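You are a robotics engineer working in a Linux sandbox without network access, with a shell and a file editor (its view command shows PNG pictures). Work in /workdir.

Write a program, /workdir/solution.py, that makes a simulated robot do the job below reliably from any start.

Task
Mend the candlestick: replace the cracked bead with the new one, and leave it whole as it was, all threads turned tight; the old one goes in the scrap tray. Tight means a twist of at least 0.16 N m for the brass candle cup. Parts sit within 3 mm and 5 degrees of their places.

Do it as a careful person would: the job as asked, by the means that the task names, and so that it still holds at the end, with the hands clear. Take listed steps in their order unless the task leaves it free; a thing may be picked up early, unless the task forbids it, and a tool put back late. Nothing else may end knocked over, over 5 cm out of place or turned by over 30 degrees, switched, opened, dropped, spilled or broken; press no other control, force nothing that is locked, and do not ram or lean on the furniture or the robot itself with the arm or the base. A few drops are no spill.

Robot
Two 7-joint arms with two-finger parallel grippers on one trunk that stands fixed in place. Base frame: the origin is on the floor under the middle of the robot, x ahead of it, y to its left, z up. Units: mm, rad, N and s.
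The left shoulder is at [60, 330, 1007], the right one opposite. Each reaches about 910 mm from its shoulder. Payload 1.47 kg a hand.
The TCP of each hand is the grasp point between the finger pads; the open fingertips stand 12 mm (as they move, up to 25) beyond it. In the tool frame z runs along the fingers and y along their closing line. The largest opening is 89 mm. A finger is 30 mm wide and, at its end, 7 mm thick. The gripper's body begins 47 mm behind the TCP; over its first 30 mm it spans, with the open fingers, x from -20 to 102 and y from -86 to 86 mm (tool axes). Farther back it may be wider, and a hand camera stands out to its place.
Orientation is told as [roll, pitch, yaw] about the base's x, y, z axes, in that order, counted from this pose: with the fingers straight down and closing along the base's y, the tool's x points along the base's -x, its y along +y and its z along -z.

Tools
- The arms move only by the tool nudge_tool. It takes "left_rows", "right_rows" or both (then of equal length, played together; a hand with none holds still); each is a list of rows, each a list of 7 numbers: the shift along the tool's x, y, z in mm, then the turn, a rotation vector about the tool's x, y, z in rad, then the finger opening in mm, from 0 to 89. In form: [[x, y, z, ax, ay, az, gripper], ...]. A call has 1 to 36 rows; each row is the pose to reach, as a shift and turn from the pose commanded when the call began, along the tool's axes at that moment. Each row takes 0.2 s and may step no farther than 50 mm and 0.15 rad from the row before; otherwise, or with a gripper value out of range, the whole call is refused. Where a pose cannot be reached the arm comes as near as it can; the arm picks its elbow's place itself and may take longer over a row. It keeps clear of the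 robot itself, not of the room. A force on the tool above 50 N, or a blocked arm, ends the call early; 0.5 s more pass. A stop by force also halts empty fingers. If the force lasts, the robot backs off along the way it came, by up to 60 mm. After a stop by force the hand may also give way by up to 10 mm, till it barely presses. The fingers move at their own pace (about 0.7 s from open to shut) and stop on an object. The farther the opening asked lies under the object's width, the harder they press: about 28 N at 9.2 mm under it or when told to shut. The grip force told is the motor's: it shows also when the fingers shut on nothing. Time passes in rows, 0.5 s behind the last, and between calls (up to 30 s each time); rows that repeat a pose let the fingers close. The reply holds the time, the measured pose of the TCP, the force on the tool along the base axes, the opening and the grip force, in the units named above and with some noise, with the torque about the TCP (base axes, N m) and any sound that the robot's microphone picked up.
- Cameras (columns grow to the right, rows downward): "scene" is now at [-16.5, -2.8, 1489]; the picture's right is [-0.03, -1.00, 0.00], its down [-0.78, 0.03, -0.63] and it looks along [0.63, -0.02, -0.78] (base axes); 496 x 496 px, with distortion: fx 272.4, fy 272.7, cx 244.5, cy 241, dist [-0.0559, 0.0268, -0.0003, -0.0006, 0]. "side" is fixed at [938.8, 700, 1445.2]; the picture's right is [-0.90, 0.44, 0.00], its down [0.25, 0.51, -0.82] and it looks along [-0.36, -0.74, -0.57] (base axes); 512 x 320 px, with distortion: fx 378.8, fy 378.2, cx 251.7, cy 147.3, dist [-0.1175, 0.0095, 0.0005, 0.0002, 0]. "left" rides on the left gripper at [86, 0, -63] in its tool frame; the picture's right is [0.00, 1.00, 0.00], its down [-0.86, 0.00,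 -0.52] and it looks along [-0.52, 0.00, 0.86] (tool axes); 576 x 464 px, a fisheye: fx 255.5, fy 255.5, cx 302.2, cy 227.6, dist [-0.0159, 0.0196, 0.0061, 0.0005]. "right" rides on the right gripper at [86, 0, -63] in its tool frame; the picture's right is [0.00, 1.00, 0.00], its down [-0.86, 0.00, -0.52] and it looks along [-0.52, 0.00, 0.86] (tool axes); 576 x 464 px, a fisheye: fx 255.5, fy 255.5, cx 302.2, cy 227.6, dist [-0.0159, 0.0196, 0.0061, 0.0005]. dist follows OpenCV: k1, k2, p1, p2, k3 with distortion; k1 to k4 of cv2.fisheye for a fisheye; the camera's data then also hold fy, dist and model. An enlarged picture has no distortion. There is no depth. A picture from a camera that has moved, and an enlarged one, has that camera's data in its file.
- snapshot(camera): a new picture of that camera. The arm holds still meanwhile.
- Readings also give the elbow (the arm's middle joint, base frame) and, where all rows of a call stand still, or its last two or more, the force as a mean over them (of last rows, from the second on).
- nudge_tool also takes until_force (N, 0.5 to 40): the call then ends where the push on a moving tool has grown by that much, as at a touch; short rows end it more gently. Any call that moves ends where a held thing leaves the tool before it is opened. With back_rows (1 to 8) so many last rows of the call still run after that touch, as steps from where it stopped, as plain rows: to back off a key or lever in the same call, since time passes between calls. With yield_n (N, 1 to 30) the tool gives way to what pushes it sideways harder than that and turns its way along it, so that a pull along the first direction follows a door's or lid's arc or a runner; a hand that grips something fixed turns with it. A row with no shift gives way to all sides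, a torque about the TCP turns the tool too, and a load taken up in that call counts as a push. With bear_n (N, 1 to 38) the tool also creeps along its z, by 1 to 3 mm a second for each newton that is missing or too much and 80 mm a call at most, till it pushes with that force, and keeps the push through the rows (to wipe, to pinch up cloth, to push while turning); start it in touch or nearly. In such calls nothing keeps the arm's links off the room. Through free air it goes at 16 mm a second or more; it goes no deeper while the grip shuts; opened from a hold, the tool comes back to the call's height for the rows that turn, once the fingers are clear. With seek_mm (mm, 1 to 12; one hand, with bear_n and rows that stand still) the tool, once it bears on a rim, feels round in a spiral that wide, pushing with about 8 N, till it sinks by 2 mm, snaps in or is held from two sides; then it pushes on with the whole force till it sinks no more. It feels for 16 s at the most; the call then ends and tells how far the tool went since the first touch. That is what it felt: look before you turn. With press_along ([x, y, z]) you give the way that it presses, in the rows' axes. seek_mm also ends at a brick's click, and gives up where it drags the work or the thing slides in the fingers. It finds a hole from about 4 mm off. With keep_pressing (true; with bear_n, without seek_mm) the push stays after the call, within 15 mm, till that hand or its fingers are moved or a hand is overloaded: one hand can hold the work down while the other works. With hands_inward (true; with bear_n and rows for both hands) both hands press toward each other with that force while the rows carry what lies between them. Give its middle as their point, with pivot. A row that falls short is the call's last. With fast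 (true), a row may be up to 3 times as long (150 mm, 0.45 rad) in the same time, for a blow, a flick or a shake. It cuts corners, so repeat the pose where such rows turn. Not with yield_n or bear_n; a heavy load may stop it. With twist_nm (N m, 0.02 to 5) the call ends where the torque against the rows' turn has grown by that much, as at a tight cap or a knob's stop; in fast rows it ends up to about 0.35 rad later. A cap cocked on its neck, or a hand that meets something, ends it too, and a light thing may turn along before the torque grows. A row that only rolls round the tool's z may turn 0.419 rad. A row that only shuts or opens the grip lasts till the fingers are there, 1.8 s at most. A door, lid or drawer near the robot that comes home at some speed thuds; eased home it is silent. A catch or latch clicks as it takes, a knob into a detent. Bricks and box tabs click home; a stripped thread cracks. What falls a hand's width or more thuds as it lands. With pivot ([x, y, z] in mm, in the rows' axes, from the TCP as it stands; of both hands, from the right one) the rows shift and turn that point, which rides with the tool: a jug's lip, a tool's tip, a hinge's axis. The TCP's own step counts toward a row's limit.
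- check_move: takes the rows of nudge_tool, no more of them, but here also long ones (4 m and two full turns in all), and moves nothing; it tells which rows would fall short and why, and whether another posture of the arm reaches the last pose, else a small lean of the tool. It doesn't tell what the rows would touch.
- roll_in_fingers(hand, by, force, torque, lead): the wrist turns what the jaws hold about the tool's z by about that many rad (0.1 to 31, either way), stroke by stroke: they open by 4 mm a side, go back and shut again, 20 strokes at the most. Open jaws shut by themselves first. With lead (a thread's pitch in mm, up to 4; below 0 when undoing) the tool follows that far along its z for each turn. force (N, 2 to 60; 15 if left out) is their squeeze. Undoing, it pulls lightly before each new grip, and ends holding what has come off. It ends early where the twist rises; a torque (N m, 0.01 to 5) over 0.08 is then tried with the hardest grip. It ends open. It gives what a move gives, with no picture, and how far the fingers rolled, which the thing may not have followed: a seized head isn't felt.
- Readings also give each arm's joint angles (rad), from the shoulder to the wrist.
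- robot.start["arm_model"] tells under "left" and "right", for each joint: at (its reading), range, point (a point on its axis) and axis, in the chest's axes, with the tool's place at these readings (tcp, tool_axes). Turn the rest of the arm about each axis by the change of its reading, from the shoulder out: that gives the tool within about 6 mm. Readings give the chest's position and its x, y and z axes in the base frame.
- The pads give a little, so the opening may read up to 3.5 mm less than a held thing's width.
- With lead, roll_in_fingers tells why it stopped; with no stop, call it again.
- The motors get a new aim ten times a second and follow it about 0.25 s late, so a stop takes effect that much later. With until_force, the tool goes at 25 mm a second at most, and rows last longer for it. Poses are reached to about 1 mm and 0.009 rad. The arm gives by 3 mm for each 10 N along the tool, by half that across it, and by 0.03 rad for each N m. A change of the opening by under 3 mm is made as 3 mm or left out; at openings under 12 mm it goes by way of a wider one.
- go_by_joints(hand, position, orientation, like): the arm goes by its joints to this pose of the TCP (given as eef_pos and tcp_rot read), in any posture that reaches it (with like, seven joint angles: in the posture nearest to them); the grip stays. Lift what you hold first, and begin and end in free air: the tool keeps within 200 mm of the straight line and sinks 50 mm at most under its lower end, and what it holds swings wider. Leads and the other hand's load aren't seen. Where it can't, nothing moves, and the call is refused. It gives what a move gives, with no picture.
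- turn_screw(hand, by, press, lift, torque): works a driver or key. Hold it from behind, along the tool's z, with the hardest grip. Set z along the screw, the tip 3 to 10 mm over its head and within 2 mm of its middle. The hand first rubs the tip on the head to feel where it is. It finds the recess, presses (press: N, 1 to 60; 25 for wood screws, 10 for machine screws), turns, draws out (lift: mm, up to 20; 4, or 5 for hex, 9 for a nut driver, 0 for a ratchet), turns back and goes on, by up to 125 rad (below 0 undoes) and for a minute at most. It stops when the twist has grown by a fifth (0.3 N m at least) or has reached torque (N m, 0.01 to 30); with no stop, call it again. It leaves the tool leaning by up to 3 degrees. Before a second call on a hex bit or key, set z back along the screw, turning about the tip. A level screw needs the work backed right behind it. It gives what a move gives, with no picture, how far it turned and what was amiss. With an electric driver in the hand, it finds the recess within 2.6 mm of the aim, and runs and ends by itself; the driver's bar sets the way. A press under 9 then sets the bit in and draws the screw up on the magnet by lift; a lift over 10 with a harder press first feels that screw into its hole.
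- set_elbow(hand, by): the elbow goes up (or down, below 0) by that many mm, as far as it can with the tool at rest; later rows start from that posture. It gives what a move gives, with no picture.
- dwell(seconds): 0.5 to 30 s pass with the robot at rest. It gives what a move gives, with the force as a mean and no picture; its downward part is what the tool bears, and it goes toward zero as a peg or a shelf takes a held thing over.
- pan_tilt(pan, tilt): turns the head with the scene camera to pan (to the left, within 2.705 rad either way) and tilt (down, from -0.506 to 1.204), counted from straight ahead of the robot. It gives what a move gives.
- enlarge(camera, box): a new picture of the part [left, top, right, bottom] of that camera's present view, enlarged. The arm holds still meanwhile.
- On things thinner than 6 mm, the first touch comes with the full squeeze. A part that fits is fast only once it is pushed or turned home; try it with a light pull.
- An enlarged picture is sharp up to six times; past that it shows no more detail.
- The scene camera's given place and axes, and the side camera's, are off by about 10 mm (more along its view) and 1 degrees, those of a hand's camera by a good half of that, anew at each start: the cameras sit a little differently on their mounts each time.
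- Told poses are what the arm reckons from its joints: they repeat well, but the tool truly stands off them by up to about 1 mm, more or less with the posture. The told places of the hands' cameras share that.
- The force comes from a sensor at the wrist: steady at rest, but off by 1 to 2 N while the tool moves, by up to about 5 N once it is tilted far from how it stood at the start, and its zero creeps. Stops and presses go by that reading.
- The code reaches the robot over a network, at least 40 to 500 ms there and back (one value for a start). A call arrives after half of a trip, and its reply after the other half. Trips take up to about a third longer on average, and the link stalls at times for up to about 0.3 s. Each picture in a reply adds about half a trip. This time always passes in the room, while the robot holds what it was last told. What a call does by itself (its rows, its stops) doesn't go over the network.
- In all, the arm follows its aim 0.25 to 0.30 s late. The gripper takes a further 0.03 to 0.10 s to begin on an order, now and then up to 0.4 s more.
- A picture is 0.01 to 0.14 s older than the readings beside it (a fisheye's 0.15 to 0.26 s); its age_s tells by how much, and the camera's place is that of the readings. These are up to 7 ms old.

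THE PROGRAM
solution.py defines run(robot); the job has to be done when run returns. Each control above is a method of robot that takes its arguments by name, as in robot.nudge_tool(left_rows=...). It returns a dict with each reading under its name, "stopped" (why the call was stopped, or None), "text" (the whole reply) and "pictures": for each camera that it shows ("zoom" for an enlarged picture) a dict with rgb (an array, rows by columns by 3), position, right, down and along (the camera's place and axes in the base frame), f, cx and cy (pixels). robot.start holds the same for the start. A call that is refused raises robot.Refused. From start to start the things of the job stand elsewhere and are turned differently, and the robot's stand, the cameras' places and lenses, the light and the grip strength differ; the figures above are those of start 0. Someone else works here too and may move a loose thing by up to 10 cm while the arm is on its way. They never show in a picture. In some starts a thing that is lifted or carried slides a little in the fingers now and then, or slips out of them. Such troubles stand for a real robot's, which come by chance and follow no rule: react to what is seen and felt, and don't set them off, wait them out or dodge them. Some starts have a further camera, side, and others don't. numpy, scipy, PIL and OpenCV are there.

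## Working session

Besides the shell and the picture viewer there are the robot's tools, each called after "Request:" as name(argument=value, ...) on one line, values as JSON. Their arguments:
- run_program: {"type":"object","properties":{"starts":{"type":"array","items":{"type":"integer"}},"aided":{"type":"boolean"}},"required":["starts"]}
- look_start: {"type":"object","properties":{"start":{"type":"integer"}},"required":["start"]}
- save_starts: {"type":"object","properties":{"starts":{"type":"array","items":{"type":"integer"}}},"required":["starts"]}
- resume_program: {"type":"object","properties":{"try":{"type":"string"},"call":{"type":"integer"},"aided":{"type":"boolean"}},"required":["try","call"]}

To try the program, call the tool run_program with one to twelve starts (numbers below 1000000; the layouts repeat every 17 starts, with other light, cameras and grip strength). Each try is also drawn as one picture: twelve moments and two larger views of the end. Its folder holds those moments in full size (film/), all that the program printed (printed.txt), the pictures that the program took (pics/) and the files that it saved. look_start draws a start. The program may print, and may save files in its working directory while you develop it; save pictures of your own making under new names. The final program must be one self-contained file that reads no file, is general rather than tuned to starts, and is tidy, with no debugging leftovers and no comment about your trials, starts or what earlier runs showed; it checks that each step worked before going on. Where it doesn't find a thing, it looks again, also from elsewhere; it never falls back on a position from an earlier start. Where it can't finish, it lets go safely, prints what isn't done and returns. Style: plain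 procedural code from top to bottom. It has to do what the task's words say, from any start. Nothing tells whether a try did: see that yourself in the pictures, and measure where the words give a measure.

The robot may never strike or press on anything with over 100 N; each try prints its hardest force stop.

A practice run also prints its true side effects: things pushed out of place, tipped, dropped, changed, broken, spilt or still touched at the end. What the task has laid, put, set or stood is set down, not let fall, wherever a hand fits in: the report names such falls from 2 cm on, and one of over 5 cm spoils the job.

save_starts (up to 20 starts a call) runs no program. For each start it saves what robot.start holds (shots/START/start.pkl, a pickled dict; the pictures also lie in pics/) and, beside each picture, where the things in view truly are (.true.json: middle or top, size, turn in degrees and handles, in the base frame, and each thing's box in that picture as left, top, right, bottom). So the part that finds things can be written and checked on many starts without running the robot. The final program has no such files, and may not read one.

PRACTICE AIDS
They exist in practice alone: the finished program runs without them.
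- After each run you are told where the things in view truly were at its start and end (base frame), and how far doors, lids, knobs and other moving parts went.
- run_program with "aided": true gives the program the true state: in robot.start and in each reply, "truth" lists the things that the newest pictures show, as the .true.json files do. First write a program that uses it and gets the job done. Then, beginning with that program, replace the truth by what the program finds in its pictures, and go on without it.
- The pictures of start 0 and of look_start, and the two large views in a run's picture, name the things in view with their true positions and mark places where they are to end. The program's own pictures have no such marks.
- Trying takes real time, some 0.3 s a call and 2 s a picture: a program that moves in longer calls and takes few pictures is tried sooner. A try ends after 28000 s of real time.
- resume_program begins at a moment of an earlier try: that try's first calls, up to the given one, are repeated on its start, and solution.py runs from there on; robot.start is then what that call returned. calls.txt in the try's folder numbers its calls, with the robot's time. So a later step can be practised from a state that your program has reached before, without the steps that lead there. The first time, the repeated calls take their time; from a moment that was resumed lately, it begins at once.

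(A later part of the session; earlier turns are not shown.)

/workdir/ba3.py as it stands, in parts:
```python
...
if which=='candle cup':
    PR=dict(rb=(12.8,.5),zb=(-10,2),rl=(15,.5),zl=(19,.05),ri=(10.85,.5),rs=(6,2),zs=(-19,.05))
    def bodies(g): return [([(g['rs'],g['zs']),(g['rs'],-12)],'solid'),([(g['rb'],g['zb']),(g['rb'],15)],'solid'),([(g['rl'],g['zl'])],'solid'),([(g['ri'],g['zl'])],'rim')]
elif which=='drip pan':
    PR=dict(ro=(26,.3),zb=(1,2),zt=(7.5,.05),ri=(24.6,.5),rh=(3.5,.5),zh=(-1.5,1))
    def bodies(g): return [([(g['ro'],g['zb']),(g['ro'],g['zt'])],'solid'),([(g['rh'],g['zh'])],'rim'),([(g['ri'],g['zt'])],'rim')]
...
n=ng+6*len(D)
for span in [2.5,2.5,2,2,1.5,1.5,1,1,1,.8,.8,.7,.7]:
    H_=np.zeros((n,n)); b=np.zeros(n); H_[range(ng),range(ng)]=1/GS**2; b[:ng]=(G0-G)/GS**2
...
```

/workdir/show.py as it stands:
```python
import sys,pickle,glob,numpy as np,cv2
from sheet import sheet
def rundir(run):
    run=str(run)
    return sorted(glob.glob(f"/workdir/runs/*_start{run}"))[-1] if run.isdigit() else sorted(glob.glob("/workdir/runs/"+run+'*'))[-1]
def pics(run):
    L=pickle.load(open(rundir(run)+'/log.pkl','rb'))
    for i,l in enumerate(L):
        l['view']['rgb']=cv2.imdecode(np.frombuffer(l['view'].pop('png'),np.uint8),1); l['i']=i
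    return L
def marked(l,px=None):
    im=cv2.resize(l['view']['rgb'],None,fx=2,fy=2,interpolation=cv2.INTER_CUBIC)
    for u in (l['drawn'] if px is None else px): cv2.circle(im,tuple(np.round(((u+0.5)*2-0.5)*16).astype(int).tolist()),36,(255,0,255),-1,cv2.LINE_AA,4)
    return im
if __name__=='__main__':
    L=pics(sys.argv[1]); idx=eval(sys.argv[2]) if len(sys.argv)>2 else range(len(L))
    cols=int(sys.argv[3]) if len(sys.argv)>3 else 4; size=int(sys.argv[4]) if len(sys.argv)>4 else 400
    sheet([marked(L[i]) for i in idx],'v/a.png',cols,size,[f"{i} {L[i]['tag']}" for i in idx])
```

View /workdir/v/a.png

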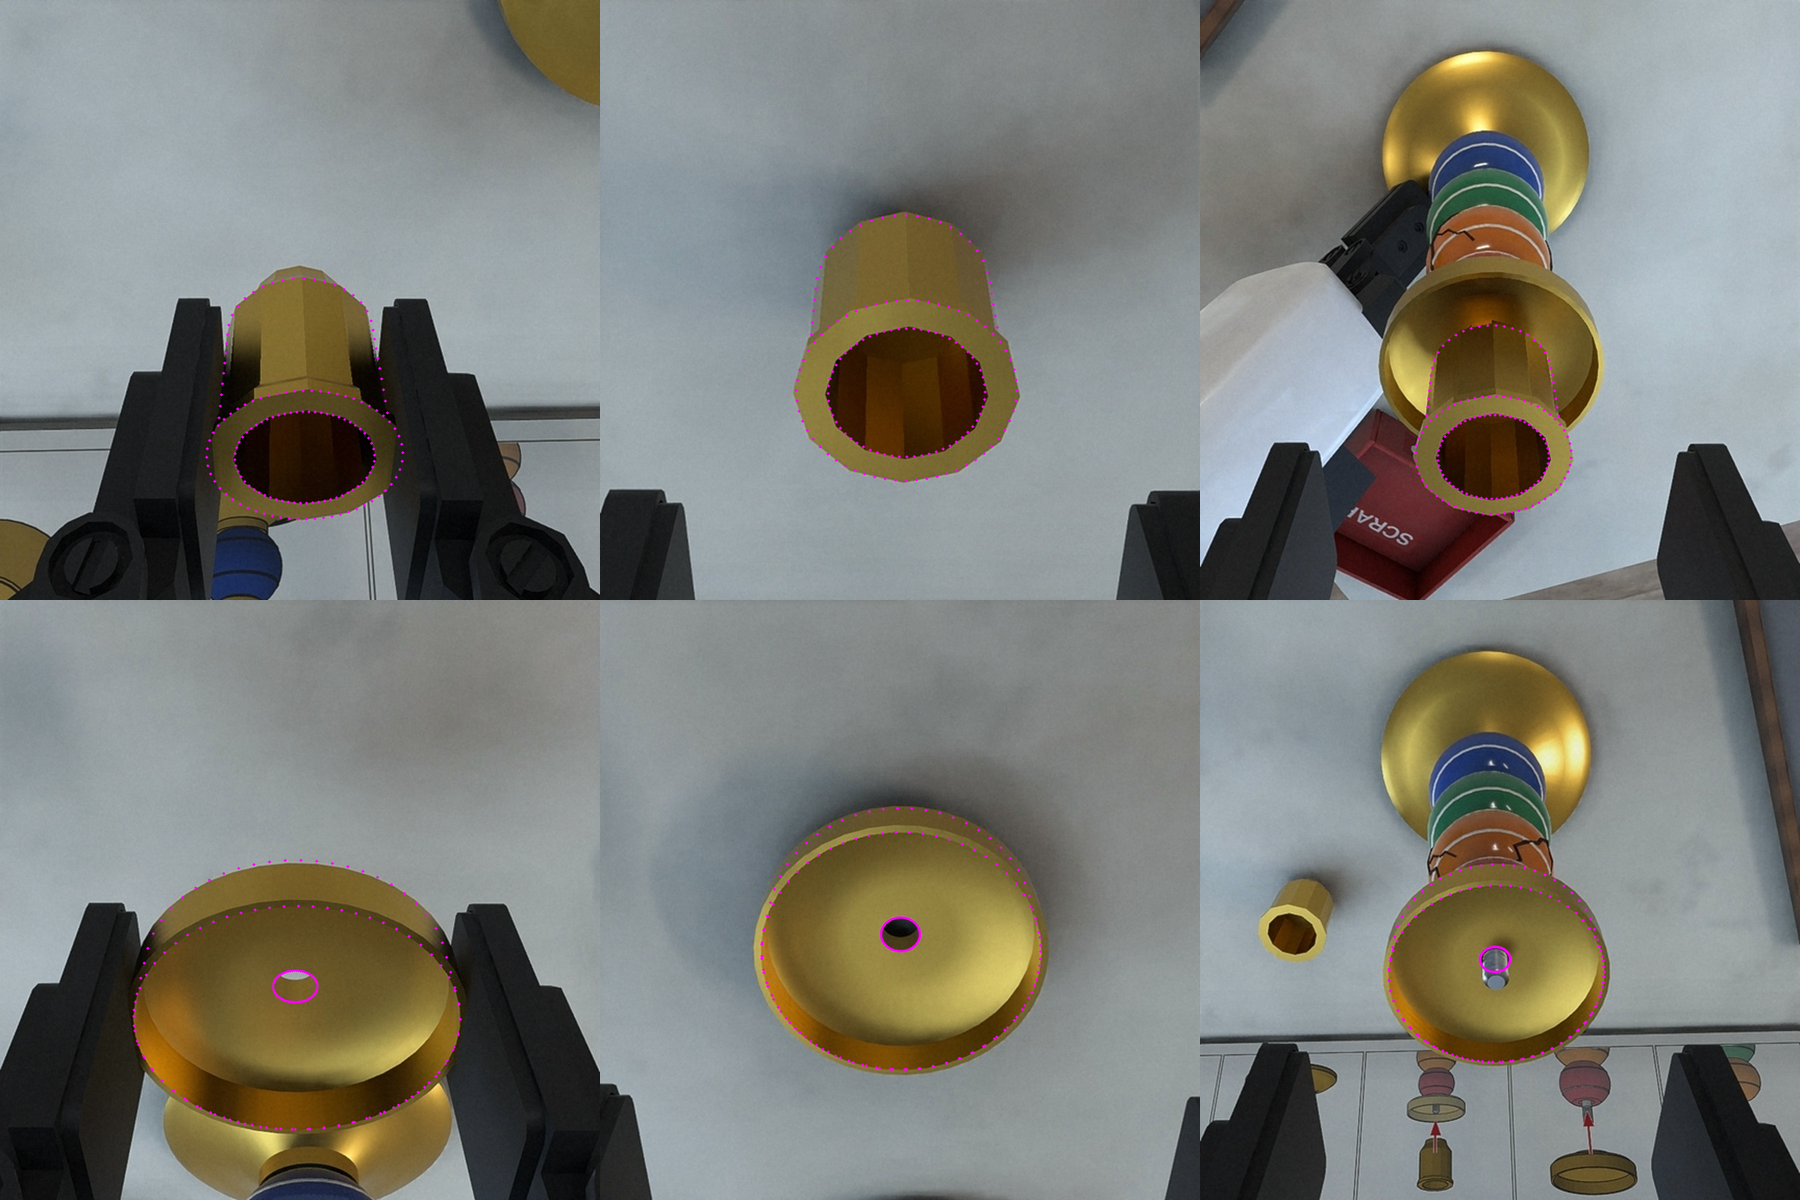

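```bash
cd /workdir && export OMP_NUM_THREADS=1; sed -i 's/PR=dict(ro=(26,.3),zb=(1,2),zt=(7.5,.05),ri=(24.6,.5)/PR=dict(ro=(26,.05),zb=(0,2),zt=(7.5,.05),ri=(24.85,.05)/; s/for span in \[2.5,2.5,2,2,1.5,1.5,1,1,1,.8,.8,.7,.7\]/for span in [1.2,1,1,1,.8,.8,.7,.7,.6,.6]/; s/rs=(6,2)/rs=(7.6,2)/; s/rb=(12.8,.5),zb=(-10,2),rl=(15,.5)/rb=(13.9,.5),zb=(-8.8,2),rl=(15.2,.5)/' ba3.py; for p in "candle cup" "drip pan"; do python3 ba3.py "$p" 021_start0 022_start1 022_start4 022_start8 022_start9; done; for s in 1 4 8 9; do grep "  load" runs/022_start$s/log.txt | sed 's/     load //; s/True//; s/  */ /g' | tr '\n' ';' | cut -c1-900; echo; done
```

```text
candle cup {'rb': 13.92, 'zb': -8.77, 'rl': 15.21, 'zl': 18.98, 'ri': 10.87, 'rs': 6.74, 'zs': -19.0}
  hand1 5 [ 0.09 -0.01  0.67 -0.07  0.34 -0.    0.14] [0.08 0.05 0.4  0.19 0.2  0.   0.04]
  hand 6 [-0.34  0.03  0.72 -0.01  0.12 -0.    0.16] [0.44 0.11 0.7  0.22 0.1  0.   0.06]
  table 8 [-0.13  0.06 -0.04  0.   -0.   -0.    0.1 ] [0.27 0.24 0.04 0.   0.   0.   0.01]
  stack 20 [ 0.06  0.07 -0.01 -0.   -0.   -0.    0.12] [0.25 0.25 0.07 0.   0.   0.   0.04]
drip pan {'ro': 26.08, 'zb': -0.47, 'zt': 7.51, 'ri': 24.83, 'rh': 3.65, 'zh': -1.5}
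  hand1 5 [ 0.09 -0.    0.03  0.   -0.11 -0.    0.1 ] [0.3  0.03 0.26 0.13 0.12 0.   0.1 ]
  hand 7 [-0.81 -0.    0.98  0.02  0.32 -0.    0.05] [0.3  0.04 0.17 0.11 0.43 0.   0.02]
  table 8 [-0.24 -0.04 -0.1  -0.   -0.   -0.    0.04] [0.22 0.28 0.1  0.   0.   0.   0.01]
  stack 8 [-0.15 -0.2  -0.03 -0.   -0.   -0.    0.08] [0.3  0.34 0.11 0.   0.   0.   0.01]
candle cup [-1.72 -0.7 22.56] [-0.26 1.2 ] ;drip pan [ 1.55 -0.05 18.62] [1.58 0.03] ;red bead [ 0.37 0.01 14.08] [-0.3 -0.31] ;new bead [-8.43 -0.02 16.46] [19.41 0.76] ;new bead [-8.24 0.02 16.14] [19.96 0.56] ;new bead [ 1.42 -0.05 14.23] [-0.92 0. ] ;new bead [ 0.63 -0.12 15.23] [-1.28 0.37] ;red bead [ 0.49 0.03 14.71] [0.14 0.89] ;red bead [ 0.47 -0.02 14.62] [0.45 1.01] ;drip pan [-0.41 -0.04 19.08] [0.01 0.29] ;drip pan [-0.34 0.04 19.59] [-0.97 -0. ] ;drip pan [ 0.35 -0.02 19.18] [-2.12 -0.14] ;candle cup [-0.98 -0.46 22.03] [0.54 1.15] ;candle cup [-0.88 -0.46 21.98] [0.36 1.19] ;

candle cup [ 1.25 0.08 21.62] [-0.47 -0.6 ] ;drip pan [ 0.55 0.03 18.54] [ 1.33 -0.39] ;red bead [ 0.77 -0.02 14.31] [-0.28 0.03] ;new bead [-6.53 0.04 14.97] [19.02 0.79] ;new bead [-7.46 0.06 16.06] [18.66 0.9 ] ;new bead [ 0.69 0.1 15.89] [-1.69 0.37] ;new bead [ 0.41 0.18 16.23] [-1.8 0.13] ;red bead [ 1.43 0.01 14.49] [-0.48 -0.25] ;red bead [ 0.75 0.05 15.15] [-0.39 -0.35] ;drip pan [ 0.19 -0.02 19.1 ] [ 1.35 -0.29] ;drip pan [-0.48 0.18 20.25] [ 0.83 -1.05] ;candle cup [ 0.15 0.31 21.37] [ 0.44 -1.04] ;candle cup [-2.05 0.47 22.9 ] [-0.24 -1.83] ;

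candle cup [ 1. -0.05 21.4 ] [-0.89 -0.54] ;drip pan [ 1.66 0.01 17.83] [1.66 0.23] ;red bead [ 0.98 -0.01 13.9 ] [0.48 0.34] ;new bead [-7.75 0.16 14.23] [32.43 -1.33] ;new bead [-10.3 0.08 17.07] [32.55 -0.98] ;new bead [-14.5 0. 17.31] [32.79 -0.93] ;new bead [-14.58 0.02 17.4 ] [32.88 -0.96] ;new bead [-14.46 0.04 17.22] [33.19 -0.82] ;new bead [-15.16 0.02 18.08] [32.21 -1.01] ;

candle cup [ 0.96 0.1 21.1 ] [-0.53 0.23] ;drip pan [ 0.44 -0.05 16.94] [ 1.21 -0.41] ;red bead [ 0.64 -0.04 13.05] [-1.34 -0.07] ;new bead [-12.78 -0.03 16.26] [39.12 -0.34] ;new bead [-13.42 -0.12 17. ] [38.53 -0.52] ;new bead [-12.49 -0.1 15.9 ] [38.64 -0.57] ;new bead [-13.53 -0.17 17.11] [37.93 -0.41] ;new bead [-12.59 -0.12 15.98] [38.2 -0.35] ;new bead [-13.47 -0.11 16.97] [37.62 -0.61] ;
```

```bash
cd /workdir; ls; cat build.sh; cat src/a_motion.py
```

```text
__pycache__
ba.pkl
ba.py
ba2.pkl
ba2.py
ba3.py
build.sh
e1.py
e2.py
e3.py
e4.py
e5.py
e6.py
e7.py
e8.py
e9.py
fb.pkl
fb.py
fb2.py
final.py
lg.py
mk.py
pics
runs
sheet.py
shots
show.py
solution.py
src
start0
summ.py
t1.py
t2.py
t3.py
t4.py
t5.py
t6.py
turns.sh
v
vlib.py
xlib.py
#!/bin/bash
cd /workdir
cat src/a_motion.py src/b_fit.py src/c_colour.py src/d_look.py src/e_job.py > final.py
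if [ "$1" == final ]; then cp final.py solution.py; else (cat final.py; echo "EXTRA='$EXTRA'.split()"; cat src/dbg.py; [ -n "$1" ] && cat $1) > solution.py; fi
python3 -m py_compile solution.py && (python3 -m pyflakes final.py 2>/dev/null; wc -l final.py)
"""Replace the cracked bead of a beaded candlestick. Units: mm, rad, N."""
from functools import partial

import cv2
import numpy as np
from scipy import ndimage
from scipy.spatial.transform import Rotation

# ---------------------------------------------------------------- the robot and the things

HANDS = ("left", "right")
SHOULDER = {"left": np.array([60.0, 330.0, 1007.0]), "right": np.array([60.0, -330.0, 1007.0])}
REACH = 636.0
UP = np.array([0.0, 0.0, 1.0])
OPEN, SHUT = 60.0, 0.0
LENS_PLACE = np.array([86.0, 0.0, -63.0])
LENS_AXES = np.array([[0.0, -0.8555, -0.5178], [1.0, 0.0, 0.0], [0.0, -0.5178, 0.8555]])
FINGER_EDGES = np.array([[[14.6, 2.5, 20.05], [14.6, 7, 20.05]], [[14.6, 7.8, 20], [14.6, 7.8, 2]],
                         [[6.3, 11.5, 11], [6.3, 14.5, 11]], [[6.3, 14.94, 11], [6.3, 14.94, -6]],
                         [[12, 0.29, 20.1], [-12, 0.29, 20.1]], [[-15.15, 0.29, 17], [-15.15, 0.29, -15]]])
USUAL_TABLE_HEIGHT = 740.0
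OVERHEAD = 300.0
ROD_HEIGHT = 171.0
TWIST = 0.25


def bead_shape(radius, height):
    """Shapes are lists of turned bodies from the bottom up, each with its (radius, height) profile and its kind."""
    def profile(heights):
        return [(radius * np.sqrt(1 - (h / (0.89 * radius)) ** 2), h) for h in heights]
    body = profile(np.linspace(-height / 2, height / 2, 9))
    return [(body, "solid"), (profile([-0.24 * height]), "band"), (profile([0.24 * height]), "band")]


def raised(shape, rise):
    return [([(r, h + rise) for r, h in profile], kind) for profile, kind in shape]


FOOT_SHAPE = [([(45.9, 2.6), (45.9, 6.1)], "solid")]
LOWER_BEADS = raised(bead_shape(23, 34)[:1], 43) + raised(bead_shape(21, 31)[:1], 84.3)
PAN_SHAPE = [([(26, 1), (26, 7.5)], "solid"), ([(24.6, 7.5)], "rim")]
CUP_SHAPE = [([(12.8, -10), (12.8, 15)], "solid"), ([(15, 17), (15, 19)], "solid"), ([(10.85, 19)], "rim")]

# seat: height of the middle over the table when on the rod; hold: the TCP over the middle; width: as the jaws read it
PARTS = {
    "cracked bead": dict(shape=bead_shape(19, 29), radius=19, height=29, seat=114.3, hold=16, width=36.3),
    "new bead": dict(shape=bead_shape(19, 29), radius=19, height=29, seat=114.3, hold=16, width=36.3),
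    "red bead": dict(shape=bead_shape(16.4, 26), radius=16.4, height=26, seat=142.2, hold=15, width=31.5),
    "drip pan": dict(shape=PAN_SHAPE, radius=26, height=15, seat=162.5, hold=18.5, width=50.4),
    "candle cup": dict(shape=CUP_SHAPE, radius=15, height=38, seat=180, hold=21, width=27.8),
}

HUES = {"brass": (43, 13), "orange": (23, 11), "red": (355, 16), "blue": (225, 25), "green": (155, 30)}
LEAST_SCORE = 0.4
# patches of colour: (colour, height over the table, a radius within it, a radius around it, whether it lies flat)
BLOBS = {
    "candlestick": [("brass", 4, 42, 58, True), ("blue", 38, 15, 32, False), ("green", 84, 14, 29, False)],
    "scrap tray": [("red", 4, 42, 82, True), ("red", 26, 42, 82, True)],
    "cracked bead": [("orange", 18, 14, 25, False)],
    "new bead": [("orange", 18, 14, 25, False)],
    "red bead": [("red", 13, 12, 22, False)],
    "drip pan": [("brass", 11, 21, 36, True)],
    "candle cup": [("brass", 19, 11, 29, False)],
}

now = {}      # the newest readings
world = {}    # the table's height, the hands' roles and the map of the bare table
places = {}   # the middle of the underside of each thing that stands on the table
stack = []    # the parts on the rod over the green bead
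held = {}     # the name of the part in a hand, that hand, and the part's middle and axes in the tool's frame
cameras = {}  # each camera's last whole picture, its colour gains and its mounting


class Trouble(Exception):
    """A step has not worked."""


class Lost(Trouble):
    """A part is not in the hand, or not where it was."""


# ---------------------------------------------------------------- poses and moves

def turn(vector):
    return Rotation.from_rotvec(vector).as_matrix()


def swing(start, end):
    """The shortest rotation vector that takes one direction to another."""
    normal = np.cross(start, end)
    return normal / (np.linalg.norm(normal) + 1e-12) * np.arctan2(np.linalg.norm(normal), start @ end)


def level(angle):
    return np.array([np.cos(angle), np.sin(angle), 0.0])


def bearing(vector):
    return np.arctan2(vector[1], vector[0])


def wrap(angle):
    return (angle + np.pi) % (2 * np.pi) - np.pi


def apart(a, b):
    return np.linalg.norm((a - b)[..., :2], axis=-1)


def make_pose(position, heading, lean=0.0, toward=0.0):
    """Position, heading of the camera's side, and the lean of the fingers toward a bearing."""
    return np.array([*position, heading, lean * np.sin(toward), -lean * np.cos(toward)], float)


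def axes_of(pose):
    return turn([pose[4], pose[5], 0]) @ turn(pose[3] * UP) @ np.diag([1.0, -1.0, -1.0])


def shifted(pose, shift):
    return pose + np.array([*shift, 0, 0, 0])


def drawn_back(pose, distance):
    return shifted(pose, -distance * axes_of(pose)[:, 2])


def note(reply):
    now.update({key: value for key, value in reply.items() if key.startswith(HANDS)})
    return reply


def tool(hand):
    axes = Rotation.from_euler("xyz", now[hand + "_tcp_rot"]).as_matrix() @ np.diag([-1.0, 1.0, -1.0])
    return np.array(now[hand + "_eef_pos"], float), axes


def outward(hand, position):
    return bearing(np.asarray(position)[:2] - SHOULDER[hand][:2])


def nearer_hand(position):
    return min(HANDS, key=lambda hand: apart(position, SHOULDER[hand]))


def pose_now(hand):
    """The hand's pose, with the heading counted on the same side as its wrist joint stands."""
    position, axes = tool(hand)
    pose = np.r_[position, 0, swing(-UP, axes[:, 2])[:2]]
    heading = bearing(turn([pose[4], pose[5], 0]).T @ axes[:, 0])
    near = outward(hand, position) + now[hand + "_joint angles"][6] * (1 if hand == "left" else -1)
    pose[3] = near + wrap(heading - near)
    return pose


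def wrist_of(hand, pose):
    z = axes_of(pose)[:, 2]
    back = pose[:3] - 247 * z
    side = SHOULDER[hand] - back
    side -= z * (side @ z)
    return back + 76 * side / np.linalg.norm(side)


def spare_reach(hand, pose):
    return REACH - np.linalg.norm(wrist_of(hand, pose) - SHOULDER[hand])


def within_reach(hand, pose):
    while spare_reach(hand, pose) < 0 and apart(pose[:3], SHOULDER[hand]) > 300:
        pose = shifted(pose, -4 * level(outward(hand, pose)))
    return pose


def stack_height():
    return PARTS[stack[-1]]["seat"] + PARTS[stack[-1]]["height"] / 2 if stack else 100.0


def columns(but=None):
    """Upright cylinders that cover the things on the table: rows of x, y, z of the foot, radius and height."""
    sizes = {name: [(part["radius"], part["height"])] for name, part in PARTS.items()}
    sizes["scrap tray"] = [(68, 28)]
    sizes["candlestick"] = [(46, 12), (26, stack_height()), (4, ROD_HEIGHT)]
    return np.array([[*place, *size] for name, place in places.items() if name != but for size in sizes[name]]).reshape(-1, 5)


def clearance(hand, pose, width, but=None):
    """The least gap between the things on the table and the arm with its hand and load."""
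    side = width / 2
    balls = [[0, sign * (side + out), z, radius] for sign in (-1, 1) for out, z, radius in ((4, 8, 17), (20, -45, 24))]
    balls += [[86, 0, -63, 22], [60, 0, -110, 22], [0, 0, -85, 42], [0, 0, -130, 48], [0, 0, -180, 48], [0, 0, -247, 50]]
    if held.get("hand") == hand:
        balls.append([*held["middle"], PARTS[held["name"]]["radius"] + 4])
    balls = np.array(balls, float)
    points = np.vstack([pose[:3] + balls[:, :3] @ axes_of(pose).T, np.linspace(SHOULDER[hand], wrist_of(hand, pose), 14)])
    things = columns(but)[:, None]
    aside = np.maximum(apart(points, things[..., :3]) - things[..., 3], 0)
    above = np.maximum(points[:, 2] - things[..., 2] - things[..., 4], 0)
    return np.min(np.hypot(aside, above) - np.r_[balls[:, 3], np.full(14, 55.0)], initial=1000)


def steps_along(poses, step):
    path = []
    for a, b in zip(poses, poses[1:]):
        count = max(np.linalg.norm((b - a)[:3]) / step, (abs(b[3] - a[3]) + np.linalg.norm((b - a)[4:])) / 0.13, 1)
        path += list(np.linspace(a, b, int(np.ceil(count)) + 1)[1:])
    return path


def check_load(hand):
    if held.get("hand") == hand and now[hand + "_width"] < 8:
        name = held["name"]
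        places[name] = np.r_[tool(hand)[0][:2], world["table"]]
        held.clear()
        raise Lost(f"the {name} has slipped out of the fingers")


def move(robot, hand, poses, width, step=30.0, rest=0, **options):
    """Goes in straight lines through the poses. Tells why it has ended early, if it has."""
    path = steps_along([pose_now(hand), *poses], step)
    path += path[-1:] * rest
    while path:
        position, axes = tool(hand)
        rows = []
        while path and len(rows) < 36:
            rotation = Rotation.from_matrix(axes.T @ axes_of(path[0])).as_rotvec()
            row = np.r_[axes.T @ (path[0][:3] - position), rotation, width]
            gap = row - (rows[-1] if rows else 0)
            if np.linalg.norm(gap[:3]) > 48 or np.linalg.norm(gap[3:6]) > 0.145 or np.linalg.norm(rotation) > 2.4:
                break
            rows.append(row)
            path.pop(0)
        if not rows:
            raise Trouble(f"the {hand} arm does not follow its path")
        reply = note(robot.nudge_tool(**{hand + "_rows": np.array(rows).tolist()}, **options))
        check_load(hand)
        if reply["stopped"]:
            return reply["stopped"]
    return None


def travel(robot, hand, goal, width=OPEN, overhead=False):
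    """Goes through free air to a pose, by the lowest route that keeps the whole arm off the things."""
    start = pose_now(hand)
    loaded = held.get("hand") == hand
    span = now[hand + "_width"] if loaded else width
    top = max(start[2], goal[2])
    heights = [max(top, world["table"] + rise) for rise in ((OVERHEAD, 340) if overhead else (0, 130, 260, OVERHEAD, 340))]
    routes = [] if overhead else [[goal]]
    for z in heights:
        routes.append([within_reach(hand, shifted(end, (z - end[2]) * UP)) for end in (start, goal)] + [goal])
    wanted = min(25, clearance(hand, start, span) - 2, clearance(hand, goal, span) - 2)
    gaps = [min(wanted, *(clearance(hand, pose, span) for pose in steps_along([start, *route], 15))) for route in routes]
    stopped = move(robot, hand, routes[int(np.argmax(gaps))], SHUT if loaded else width, rest=1)
    if stopped or np.linalg.norm(tool(hand)[0] - goal[:3]) > 8:
        raise Trouble(f"the {hand} hand has not reached {goal[:3].round()}: {stopped}")


def settle(robot, hand, goal, width):
    """Brings the hand exactly to a pose, by small hops where it has missed it."""
    move(robot, hand, [goal], width, step=8, rest=1)
    for _ in range(3):
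        if apart(tool(hand)[0], goal[:3]) > 0.35:
            move(robot, hand, [shifted(goal, 2 * UP), goal], width, rest=1)


def set_width(robot, hand, width):
    note(robot.nudge_tool(**{hand + "_rows": [[0, 0, 0, 0, 0, 0, float(width)]]}))
    return now[hand + "_width"]


def rest_pose(hand):
    side = 1 if hand == "left" else -1
    return make_pose([330, 450 * side, 1130], 0.4 * side)


def unfold(robot, hand):
    """Takes the hand by its joints to its resting place at the robot's side, with the elbow up."""
    pose = rest_pose(hand)
    note(robot.go_by_joints(hand=hand, position=pose[:3].tolist(), orientation=[0.0, 0.0, float(wrap(pose[3] + np.pi))],
                            like=[-0.4, -0.55, 0.0, 2.1, 0.0, 1.6, 0.0]))


def is_resting(hand):
    return np.linalg.norm(tool(hand)[0] - rest_pose(hand)[:3]) < 20


def rest(robot, *hands):
    for hand in hands:
        if not is_resting(hand):
            pose = pose_now(hand)
            over = within_reach(hand, shifted(pose, max(0, world["table"] + OVERHEAD - pose[2]) * UP))
            travel(robot, hand, over)
            travel(robot, hand, rest_pose(hand))


def other(hand):
    return HANDS[hand == "left"]


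def reach_out(robot, hand, goal, width=OPEN):
    """Takes a hand to a pose once the other is out of the way; from its rest it comes in over everything."""
    if not world["steadied"]:
        rest(robot, other(hand))
    if is_resting(hand):
        travel(robot, hand, within_reach(hand, shifted(goal, max(0, world["table"] + OVERHEAD - goal[2]) * UP)), width)
    travel(robot, hand, goal, width)
```

```bash
cd /workdir; cat src/b_fit.py src/c_colour.py
```

```text
# ---------------------------------------------------------------- fitting outlines to pictures

def project(view, points):
    x, y, z = np.moveaxis((np.asarray(points, float) - view["position"]) @ view["axes"], -1, 0)
    radius = np.hypot(x, y) + 1e-9
    if view.get("model") == "fisheye":
        angle = np.arctan2(radius, z)
        scale = angle * np.polyval([*view["dist"][3::-1], 1], angle ** 2) / radius
    else:
        scale = 1 / np.maximum(z, 1e-3)
        if "dist" in view:
            scale = scale * np.polyval([view["dist"][1], view["dist"][0], 1], np.minimum(radius * scale, 1.5) ** 2)
    return np.stack([view["cx"] + view["f"] * x * scale, view["cy"] + view["f"] * y * scale], -1)


def sample(image, pixels):
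    """The image's values at these pixel places; zero outside it."""
    flat = np.clip(pixels.reshape(-1, 2), -9, 9999).astype(np.float32)
    flat = np.vstack([flat, np.zeros((-len(flat) % 1024, 2), np.float32)]).reshape(-1, 1024, 2)
    values = cv2.remap(image, flat, None, cv2.INTER_LINEAR).reshape(-1, *image.shape[2:])
    return values[:pixels.size // 2].reshape(*pixels.shape[:-1], *image.shape[2:])


def inside(view, pixels, margin=3):
    return np.all((pixels > margin) & (pixels < np.array(view["rgb"].shape[1::-1]) - margin), -1)


def circles(profile, count=72):
    angles = np.arange(count) * 2 * np.pi / count
    return np.concatenate([np.c_[r * np.cos(angles), r * np.sin(angles), np.full(count, h)] for r, h in profile])


def unit(vectors):
    return vectors / (np.linalg.norm(vectors, axis=-1, keepdims=True) + 1e-9)


def normals_of(tangents):
    return unit(tangents[:, ::-1] * [1, -1])


def turned_outline(shape, view, origin, axes):
    """The visible outline of a shape: points, their normals in the picture, and which of them lie on white bands."""
    points, normals, bands, covers = [], [], [], []
    for profile, kind in shape[::-1]:
        cloud = origin + circles(profile) @ axes.T
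        pixels = project(view, cloud).astype(np.float32)
        order = np.arange(len(cloud)) if kind == "band" else cv2.convexHull(pixels, returnPoints=False).ravel()
        loop = np.r_[order, order[0]]
        length = np.r_[0, np.cumsum(np.linalg.norm(np.diff(pixels[loop], axis=0), axis=1))]
        stations = np.linspace(0, length[-1], int(np.clip(length[-1] / 9, 24, 90)), endpoint=False)
        ring = np.stack([np.interp(stations, length, cloud[loop, k]) for k in range(3)], 1)
        seen = project(view, ring)
        shown = inside(view, seen) & (kind != "cover")
        if kind == "band":
            shown &= np.sum(unit(ring - origin) * unit(view["position"] - ring), 1) > 0.3
        for cover in covers:
            shown &= np.array([cv2.pointPolygonTest(cover, tuple(map(float, pixel)), True) < -3 for pixel in seen])
        points.append(ring[shown])
        normals.append(normals_of(np.roll(seen, -1, 0) - np.roll(seen, 1, 0))[shown])
        bands.append(np.full(shown.sum(), kind == "band"))
        if kind in ("solid", "cover"):
            covers.append(pixels[order])
    return np.concatenate(points), np.concatenate(normals), np.concatenate(bands)


def straight_outline(segments, view, origin, axes):
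    ends = origin + segments @ axes.T
    shares = [np.linspace(0.1, 0.9, int(4 + np.linalg.norm(b - a) / 2))[:, None] for a, b in ends]
    points = np.concatenate([a + share * (b - a) for share, (a, b) in zip(shares, ends)])
    normals = np.repeat(normals_of(np.diff(project(view, ends), axis=1)[:, 0]), [len(share) for share in shares], 0)
    shown = inside(view, project(view, points))
    return points[shown], normals[shown], np.zeros(shown.sum(), bool)


def edge_strength(view, blur, pixels, normals, bands, scale):
    """The colour step across the normals, less that along the outline; on bands, how much whiter the line is."""
    blur = max(blur, 0.8)
    image = cv2.GaussianBlur(np.sqrt(view["rgb"].astype(np.float32) / 255), (0, 0), blur)
    across, down = (sample(cv2.Sobel(image, -1, *order), pixels) * (blur * 2.5 / 8) for order in ((1, 0), (0, 1)))
    square = np.linalg.norm(across * normals[..., :1] + down * normals[..., 1:], axis=-1)
    askew = np.linalg.norm(across * normals[..., 1:] - down * normals[..., :1], axis=-1)
    white = cv2.GaussianBlur(image[..., 2], (0, 0), 0.3 * scale)
    before, line, after = (sample(white, pixels + k * (2 * blur + scale) * normals) for k in (-1, 0, 1))
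    return np.maximum(np.where(bands, 2 * line - before - after - abs(before - after) / 2, square - askew), 0)


def pixels_per_mm(view, point):
    return view["f"] / ((point - view["position"]) @ view["axes"][:, 2])


def search_edges(views, outline, origin, axes, shifts, step):
    """The shift of the body, out of those given, that lays its outline best on the pictures' edges."""
    score = np.zeros(len(shifts))
    for view in views:
        points, normals, bands = (column[::1 + len(column) // 160] for column in outline(view, origin, axes))
        if len(points):
            scale = pixels_per_mm(view, origin)
            strength = edge_strength(view, 0.5 * step * scale, project(view, points + shifts[:, None]), normals, bands, scale)
            score += np.mean(strength / (strength + 0.08), 1)
    return origin + shifts[np.argmax(score)]


def nearest_edges(view, points, normals, bands, span, scale):
    """How far along its normal, in mm, the best edge lies from each outline point, and its strength."""
    span = max(span, 2.5 / scale)
    offsets = np.linspace(-span, span, 25)
    pixels = project(view, points)[:, None] + scale * offsets[:, None] * normals[:, None]
    strength = edge_strength(view, scale * span / 8, pixels, normals[:, None], bands[:, None], scale)
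    peaks = strength[:, 1:-1] * (strength[:, 1:-1] >= np.maximum(strength[:, :-2], strength[:, 2:]))
    best = 1 + np.argmax(peaks / (peaks + 0.1) * np.exp(-(offsets[1:-1] / span) ** 2), 1)
    before, peak, after = (strength[np.arange(len(best)), best + k] for k in (-1, 0, 1))
    fine = np.clip(0.5 * (after - before) / np.maximum(2 * peak - before - after, 1e-6), -1, 1)
    return offsets[best] + fine * (offsets[1] - offsets[0]), peak * (peak >= np.maximum(before, after))


def fit_edges(views, outline, origin, axes, spread, spans=(3, 3, 2, 2, 1.3, 1.3, 0.9, 0.9)):
    """Moves a body until its outline lies on the edges. Spread: how free its three shifts and three turns are.

    Returns its origin, its axes and the share of the outline that has met an edge.
    """
    moved = np.zeros(6)
    stiffness = np.diag(1 / np.maximum(spread, 1e-6) ** 2)
    for span in spans:
        matrix, vector, met = stiffness.copy(), -stiffness @ moved, []
        for view in views:
            points, normals, bands = outline(view, origin, axes)
            scale = pixels_per_mm(view, origin)
            if len(points) < 10 or scale < 0:
                return origin, axes, 0.0
            offset, strength = nearest_edges(view, points, normals, bands, span, scale)
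            motions = [*np.eye(3), *(np.cross(axis, points - origin) for axis in np.eye(3))]
            pixels = project(view, points)
            effect = np.stack([np.sum((project(view, points + 1e-3 * motion) - pixels) * normals, 1)
                               for motion in motions], 1) / (1e-3 * scale)
            weight = strength / (strength + 0.05) / (1 + (offset / (0.3 * span)) ** 2) ** 2 / 0.5 ** 2
            matrix += effect.T @ (effect * weight[:, None])
            vector += effect.T @ (offset * weight)
            met.append(np.mean((np.abs(offset) < max(0.8, 1 / scale)) & (strength > 0.025)))
        change = np.linalg.solve(matrix, vector)
        moved += change
        origin, axes = origin + change[:3], turn(change[3:]) @ axes
    return origin, axes, min(met)


def grid(spans, step):
    ticks = [np.arange(-round(span / step), round(span / step) + 1) * step for span in spans]
    return np.stack(np.meshgrid(*ticks, indexing="ij"), -1).reshape(-1, len(spans))


# ---------------------------------------------------------------- finding things by their colours

def white_balance(rgb):
    """Channel gains that make the bright, pale parts of a picture grey."""
    pixels = rgb.reshape(-1, 3).astype(np.float32) + 1
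    gain = np.ones(3, np.float32)
    for limit in (0.35, 0.2, 0.12):
        low, high = (pixels * gain).min(1), (pixels * gain).max(1)
        pale = (1 - low / high < limit) & (low > np.percentile(low, 60)) & (pixels.max(1) < 250)
        if pale.sum() > 100:
            gain = pixels[pale].mean() / pixels[pale].mean(0)
    return gain


def colours_of(view):
    return cv2.split(cv2.cvtColor(view["rgb"] * (cameras[view["camera"]]["gain"] / 255), cv2.COLOR_RGB2HSV))


def tint(view, colour):
    hue, saturation, value = colours_of(view)
    middle, span = HUES[colour]
    match = np.exp(-(((hue - middle + 180) % 360 - 180) / span) ** 4)
    return (match * np.clip((saturation - 0.25) / 0.2, 0, 1) * (value > 0.08)).astype(np.float32)


def blob_scores(view, blobs, cells):
    """For each place, how well the picture shows a thing there: its colours within it and none around it."""
    scores = []
    for colour, height, inner, outer, flat in blobs:
        mask = tint(view, colour)
        centres = cells + height * UP
        sight = centres - view["position"]
        ahead = sight @ view["axes"][:, 2] > 20
        normal = np.tile(UP, (len(cells), 1)) if flat else unit(sight)
        first = unit(np.cross(normal, view["axes"][:, 0]))
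        plane = np.stack([first, np.cross(normal, first)], 1)
        within, around = (sample(mask, project(view, centres[:, None] + circles(rings, 12)[:, :2] @ plane)).mean(1)
                          for rings in ([(inner, 0), (inner / 2, 0)], [(outer, 0)]))
        scores.append(ahead * (within - around))
    return np.mean(scores, 0)


def best_places(view, blobs, cells, count):
    """The best few places, well apart, each with its score."""
    scores = blob_scores(view, blobs, cells)
    found = []
    for _ in range(count):
        best = np.argmax(scores)
        near = apart(cells, cells[best]) < 50
        top = near & (scores >= scores[best] - 0.04)
        found.append((cells[top].mean(0), scores[best]))
        scores = np.where(near, -1, scores)
    return found


def pale(view):
    """Where the picture is colourless and smooth, as the bare table is."""
    _, saturation, value = (cv2.GaussianBlur(channel, (0, 0), 1) for channel in colours_of(view))
    return ((saturation < 0.2) & (np.hypot(*np.gradient(np.log(value + 0.02))) < 0.025)).astype(np.float32)


def map_table(view):
    """Notes for cells round the candlestick how much bare table there is about each."""
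    cells = places["candlestick"] + grid((400, 400, 0), 5)
    marks = ndimage.label(sample(pale(view), project(view, cells)).reshape(161, 161) < 0.9, np.ones((3, 3)))[0]
    areas = ndimage.label((marks == 0) | (np.bincount(marks.ravel())[marks] < 8))[0]
    close = areas.ravel()[apart(cells, places["candlestick"]) < 75]
    shares = np.bincount(close[close > 0], minlength=1)
    table = np.pad(np.isin(areas, np.flatnonzero(shares > 0.15 * shares.sum())), 1)
    world.update(cells=cells, room=5 * ndimage.distance_transform_edt(table)[1:-1, 1:-1].ravel())
```

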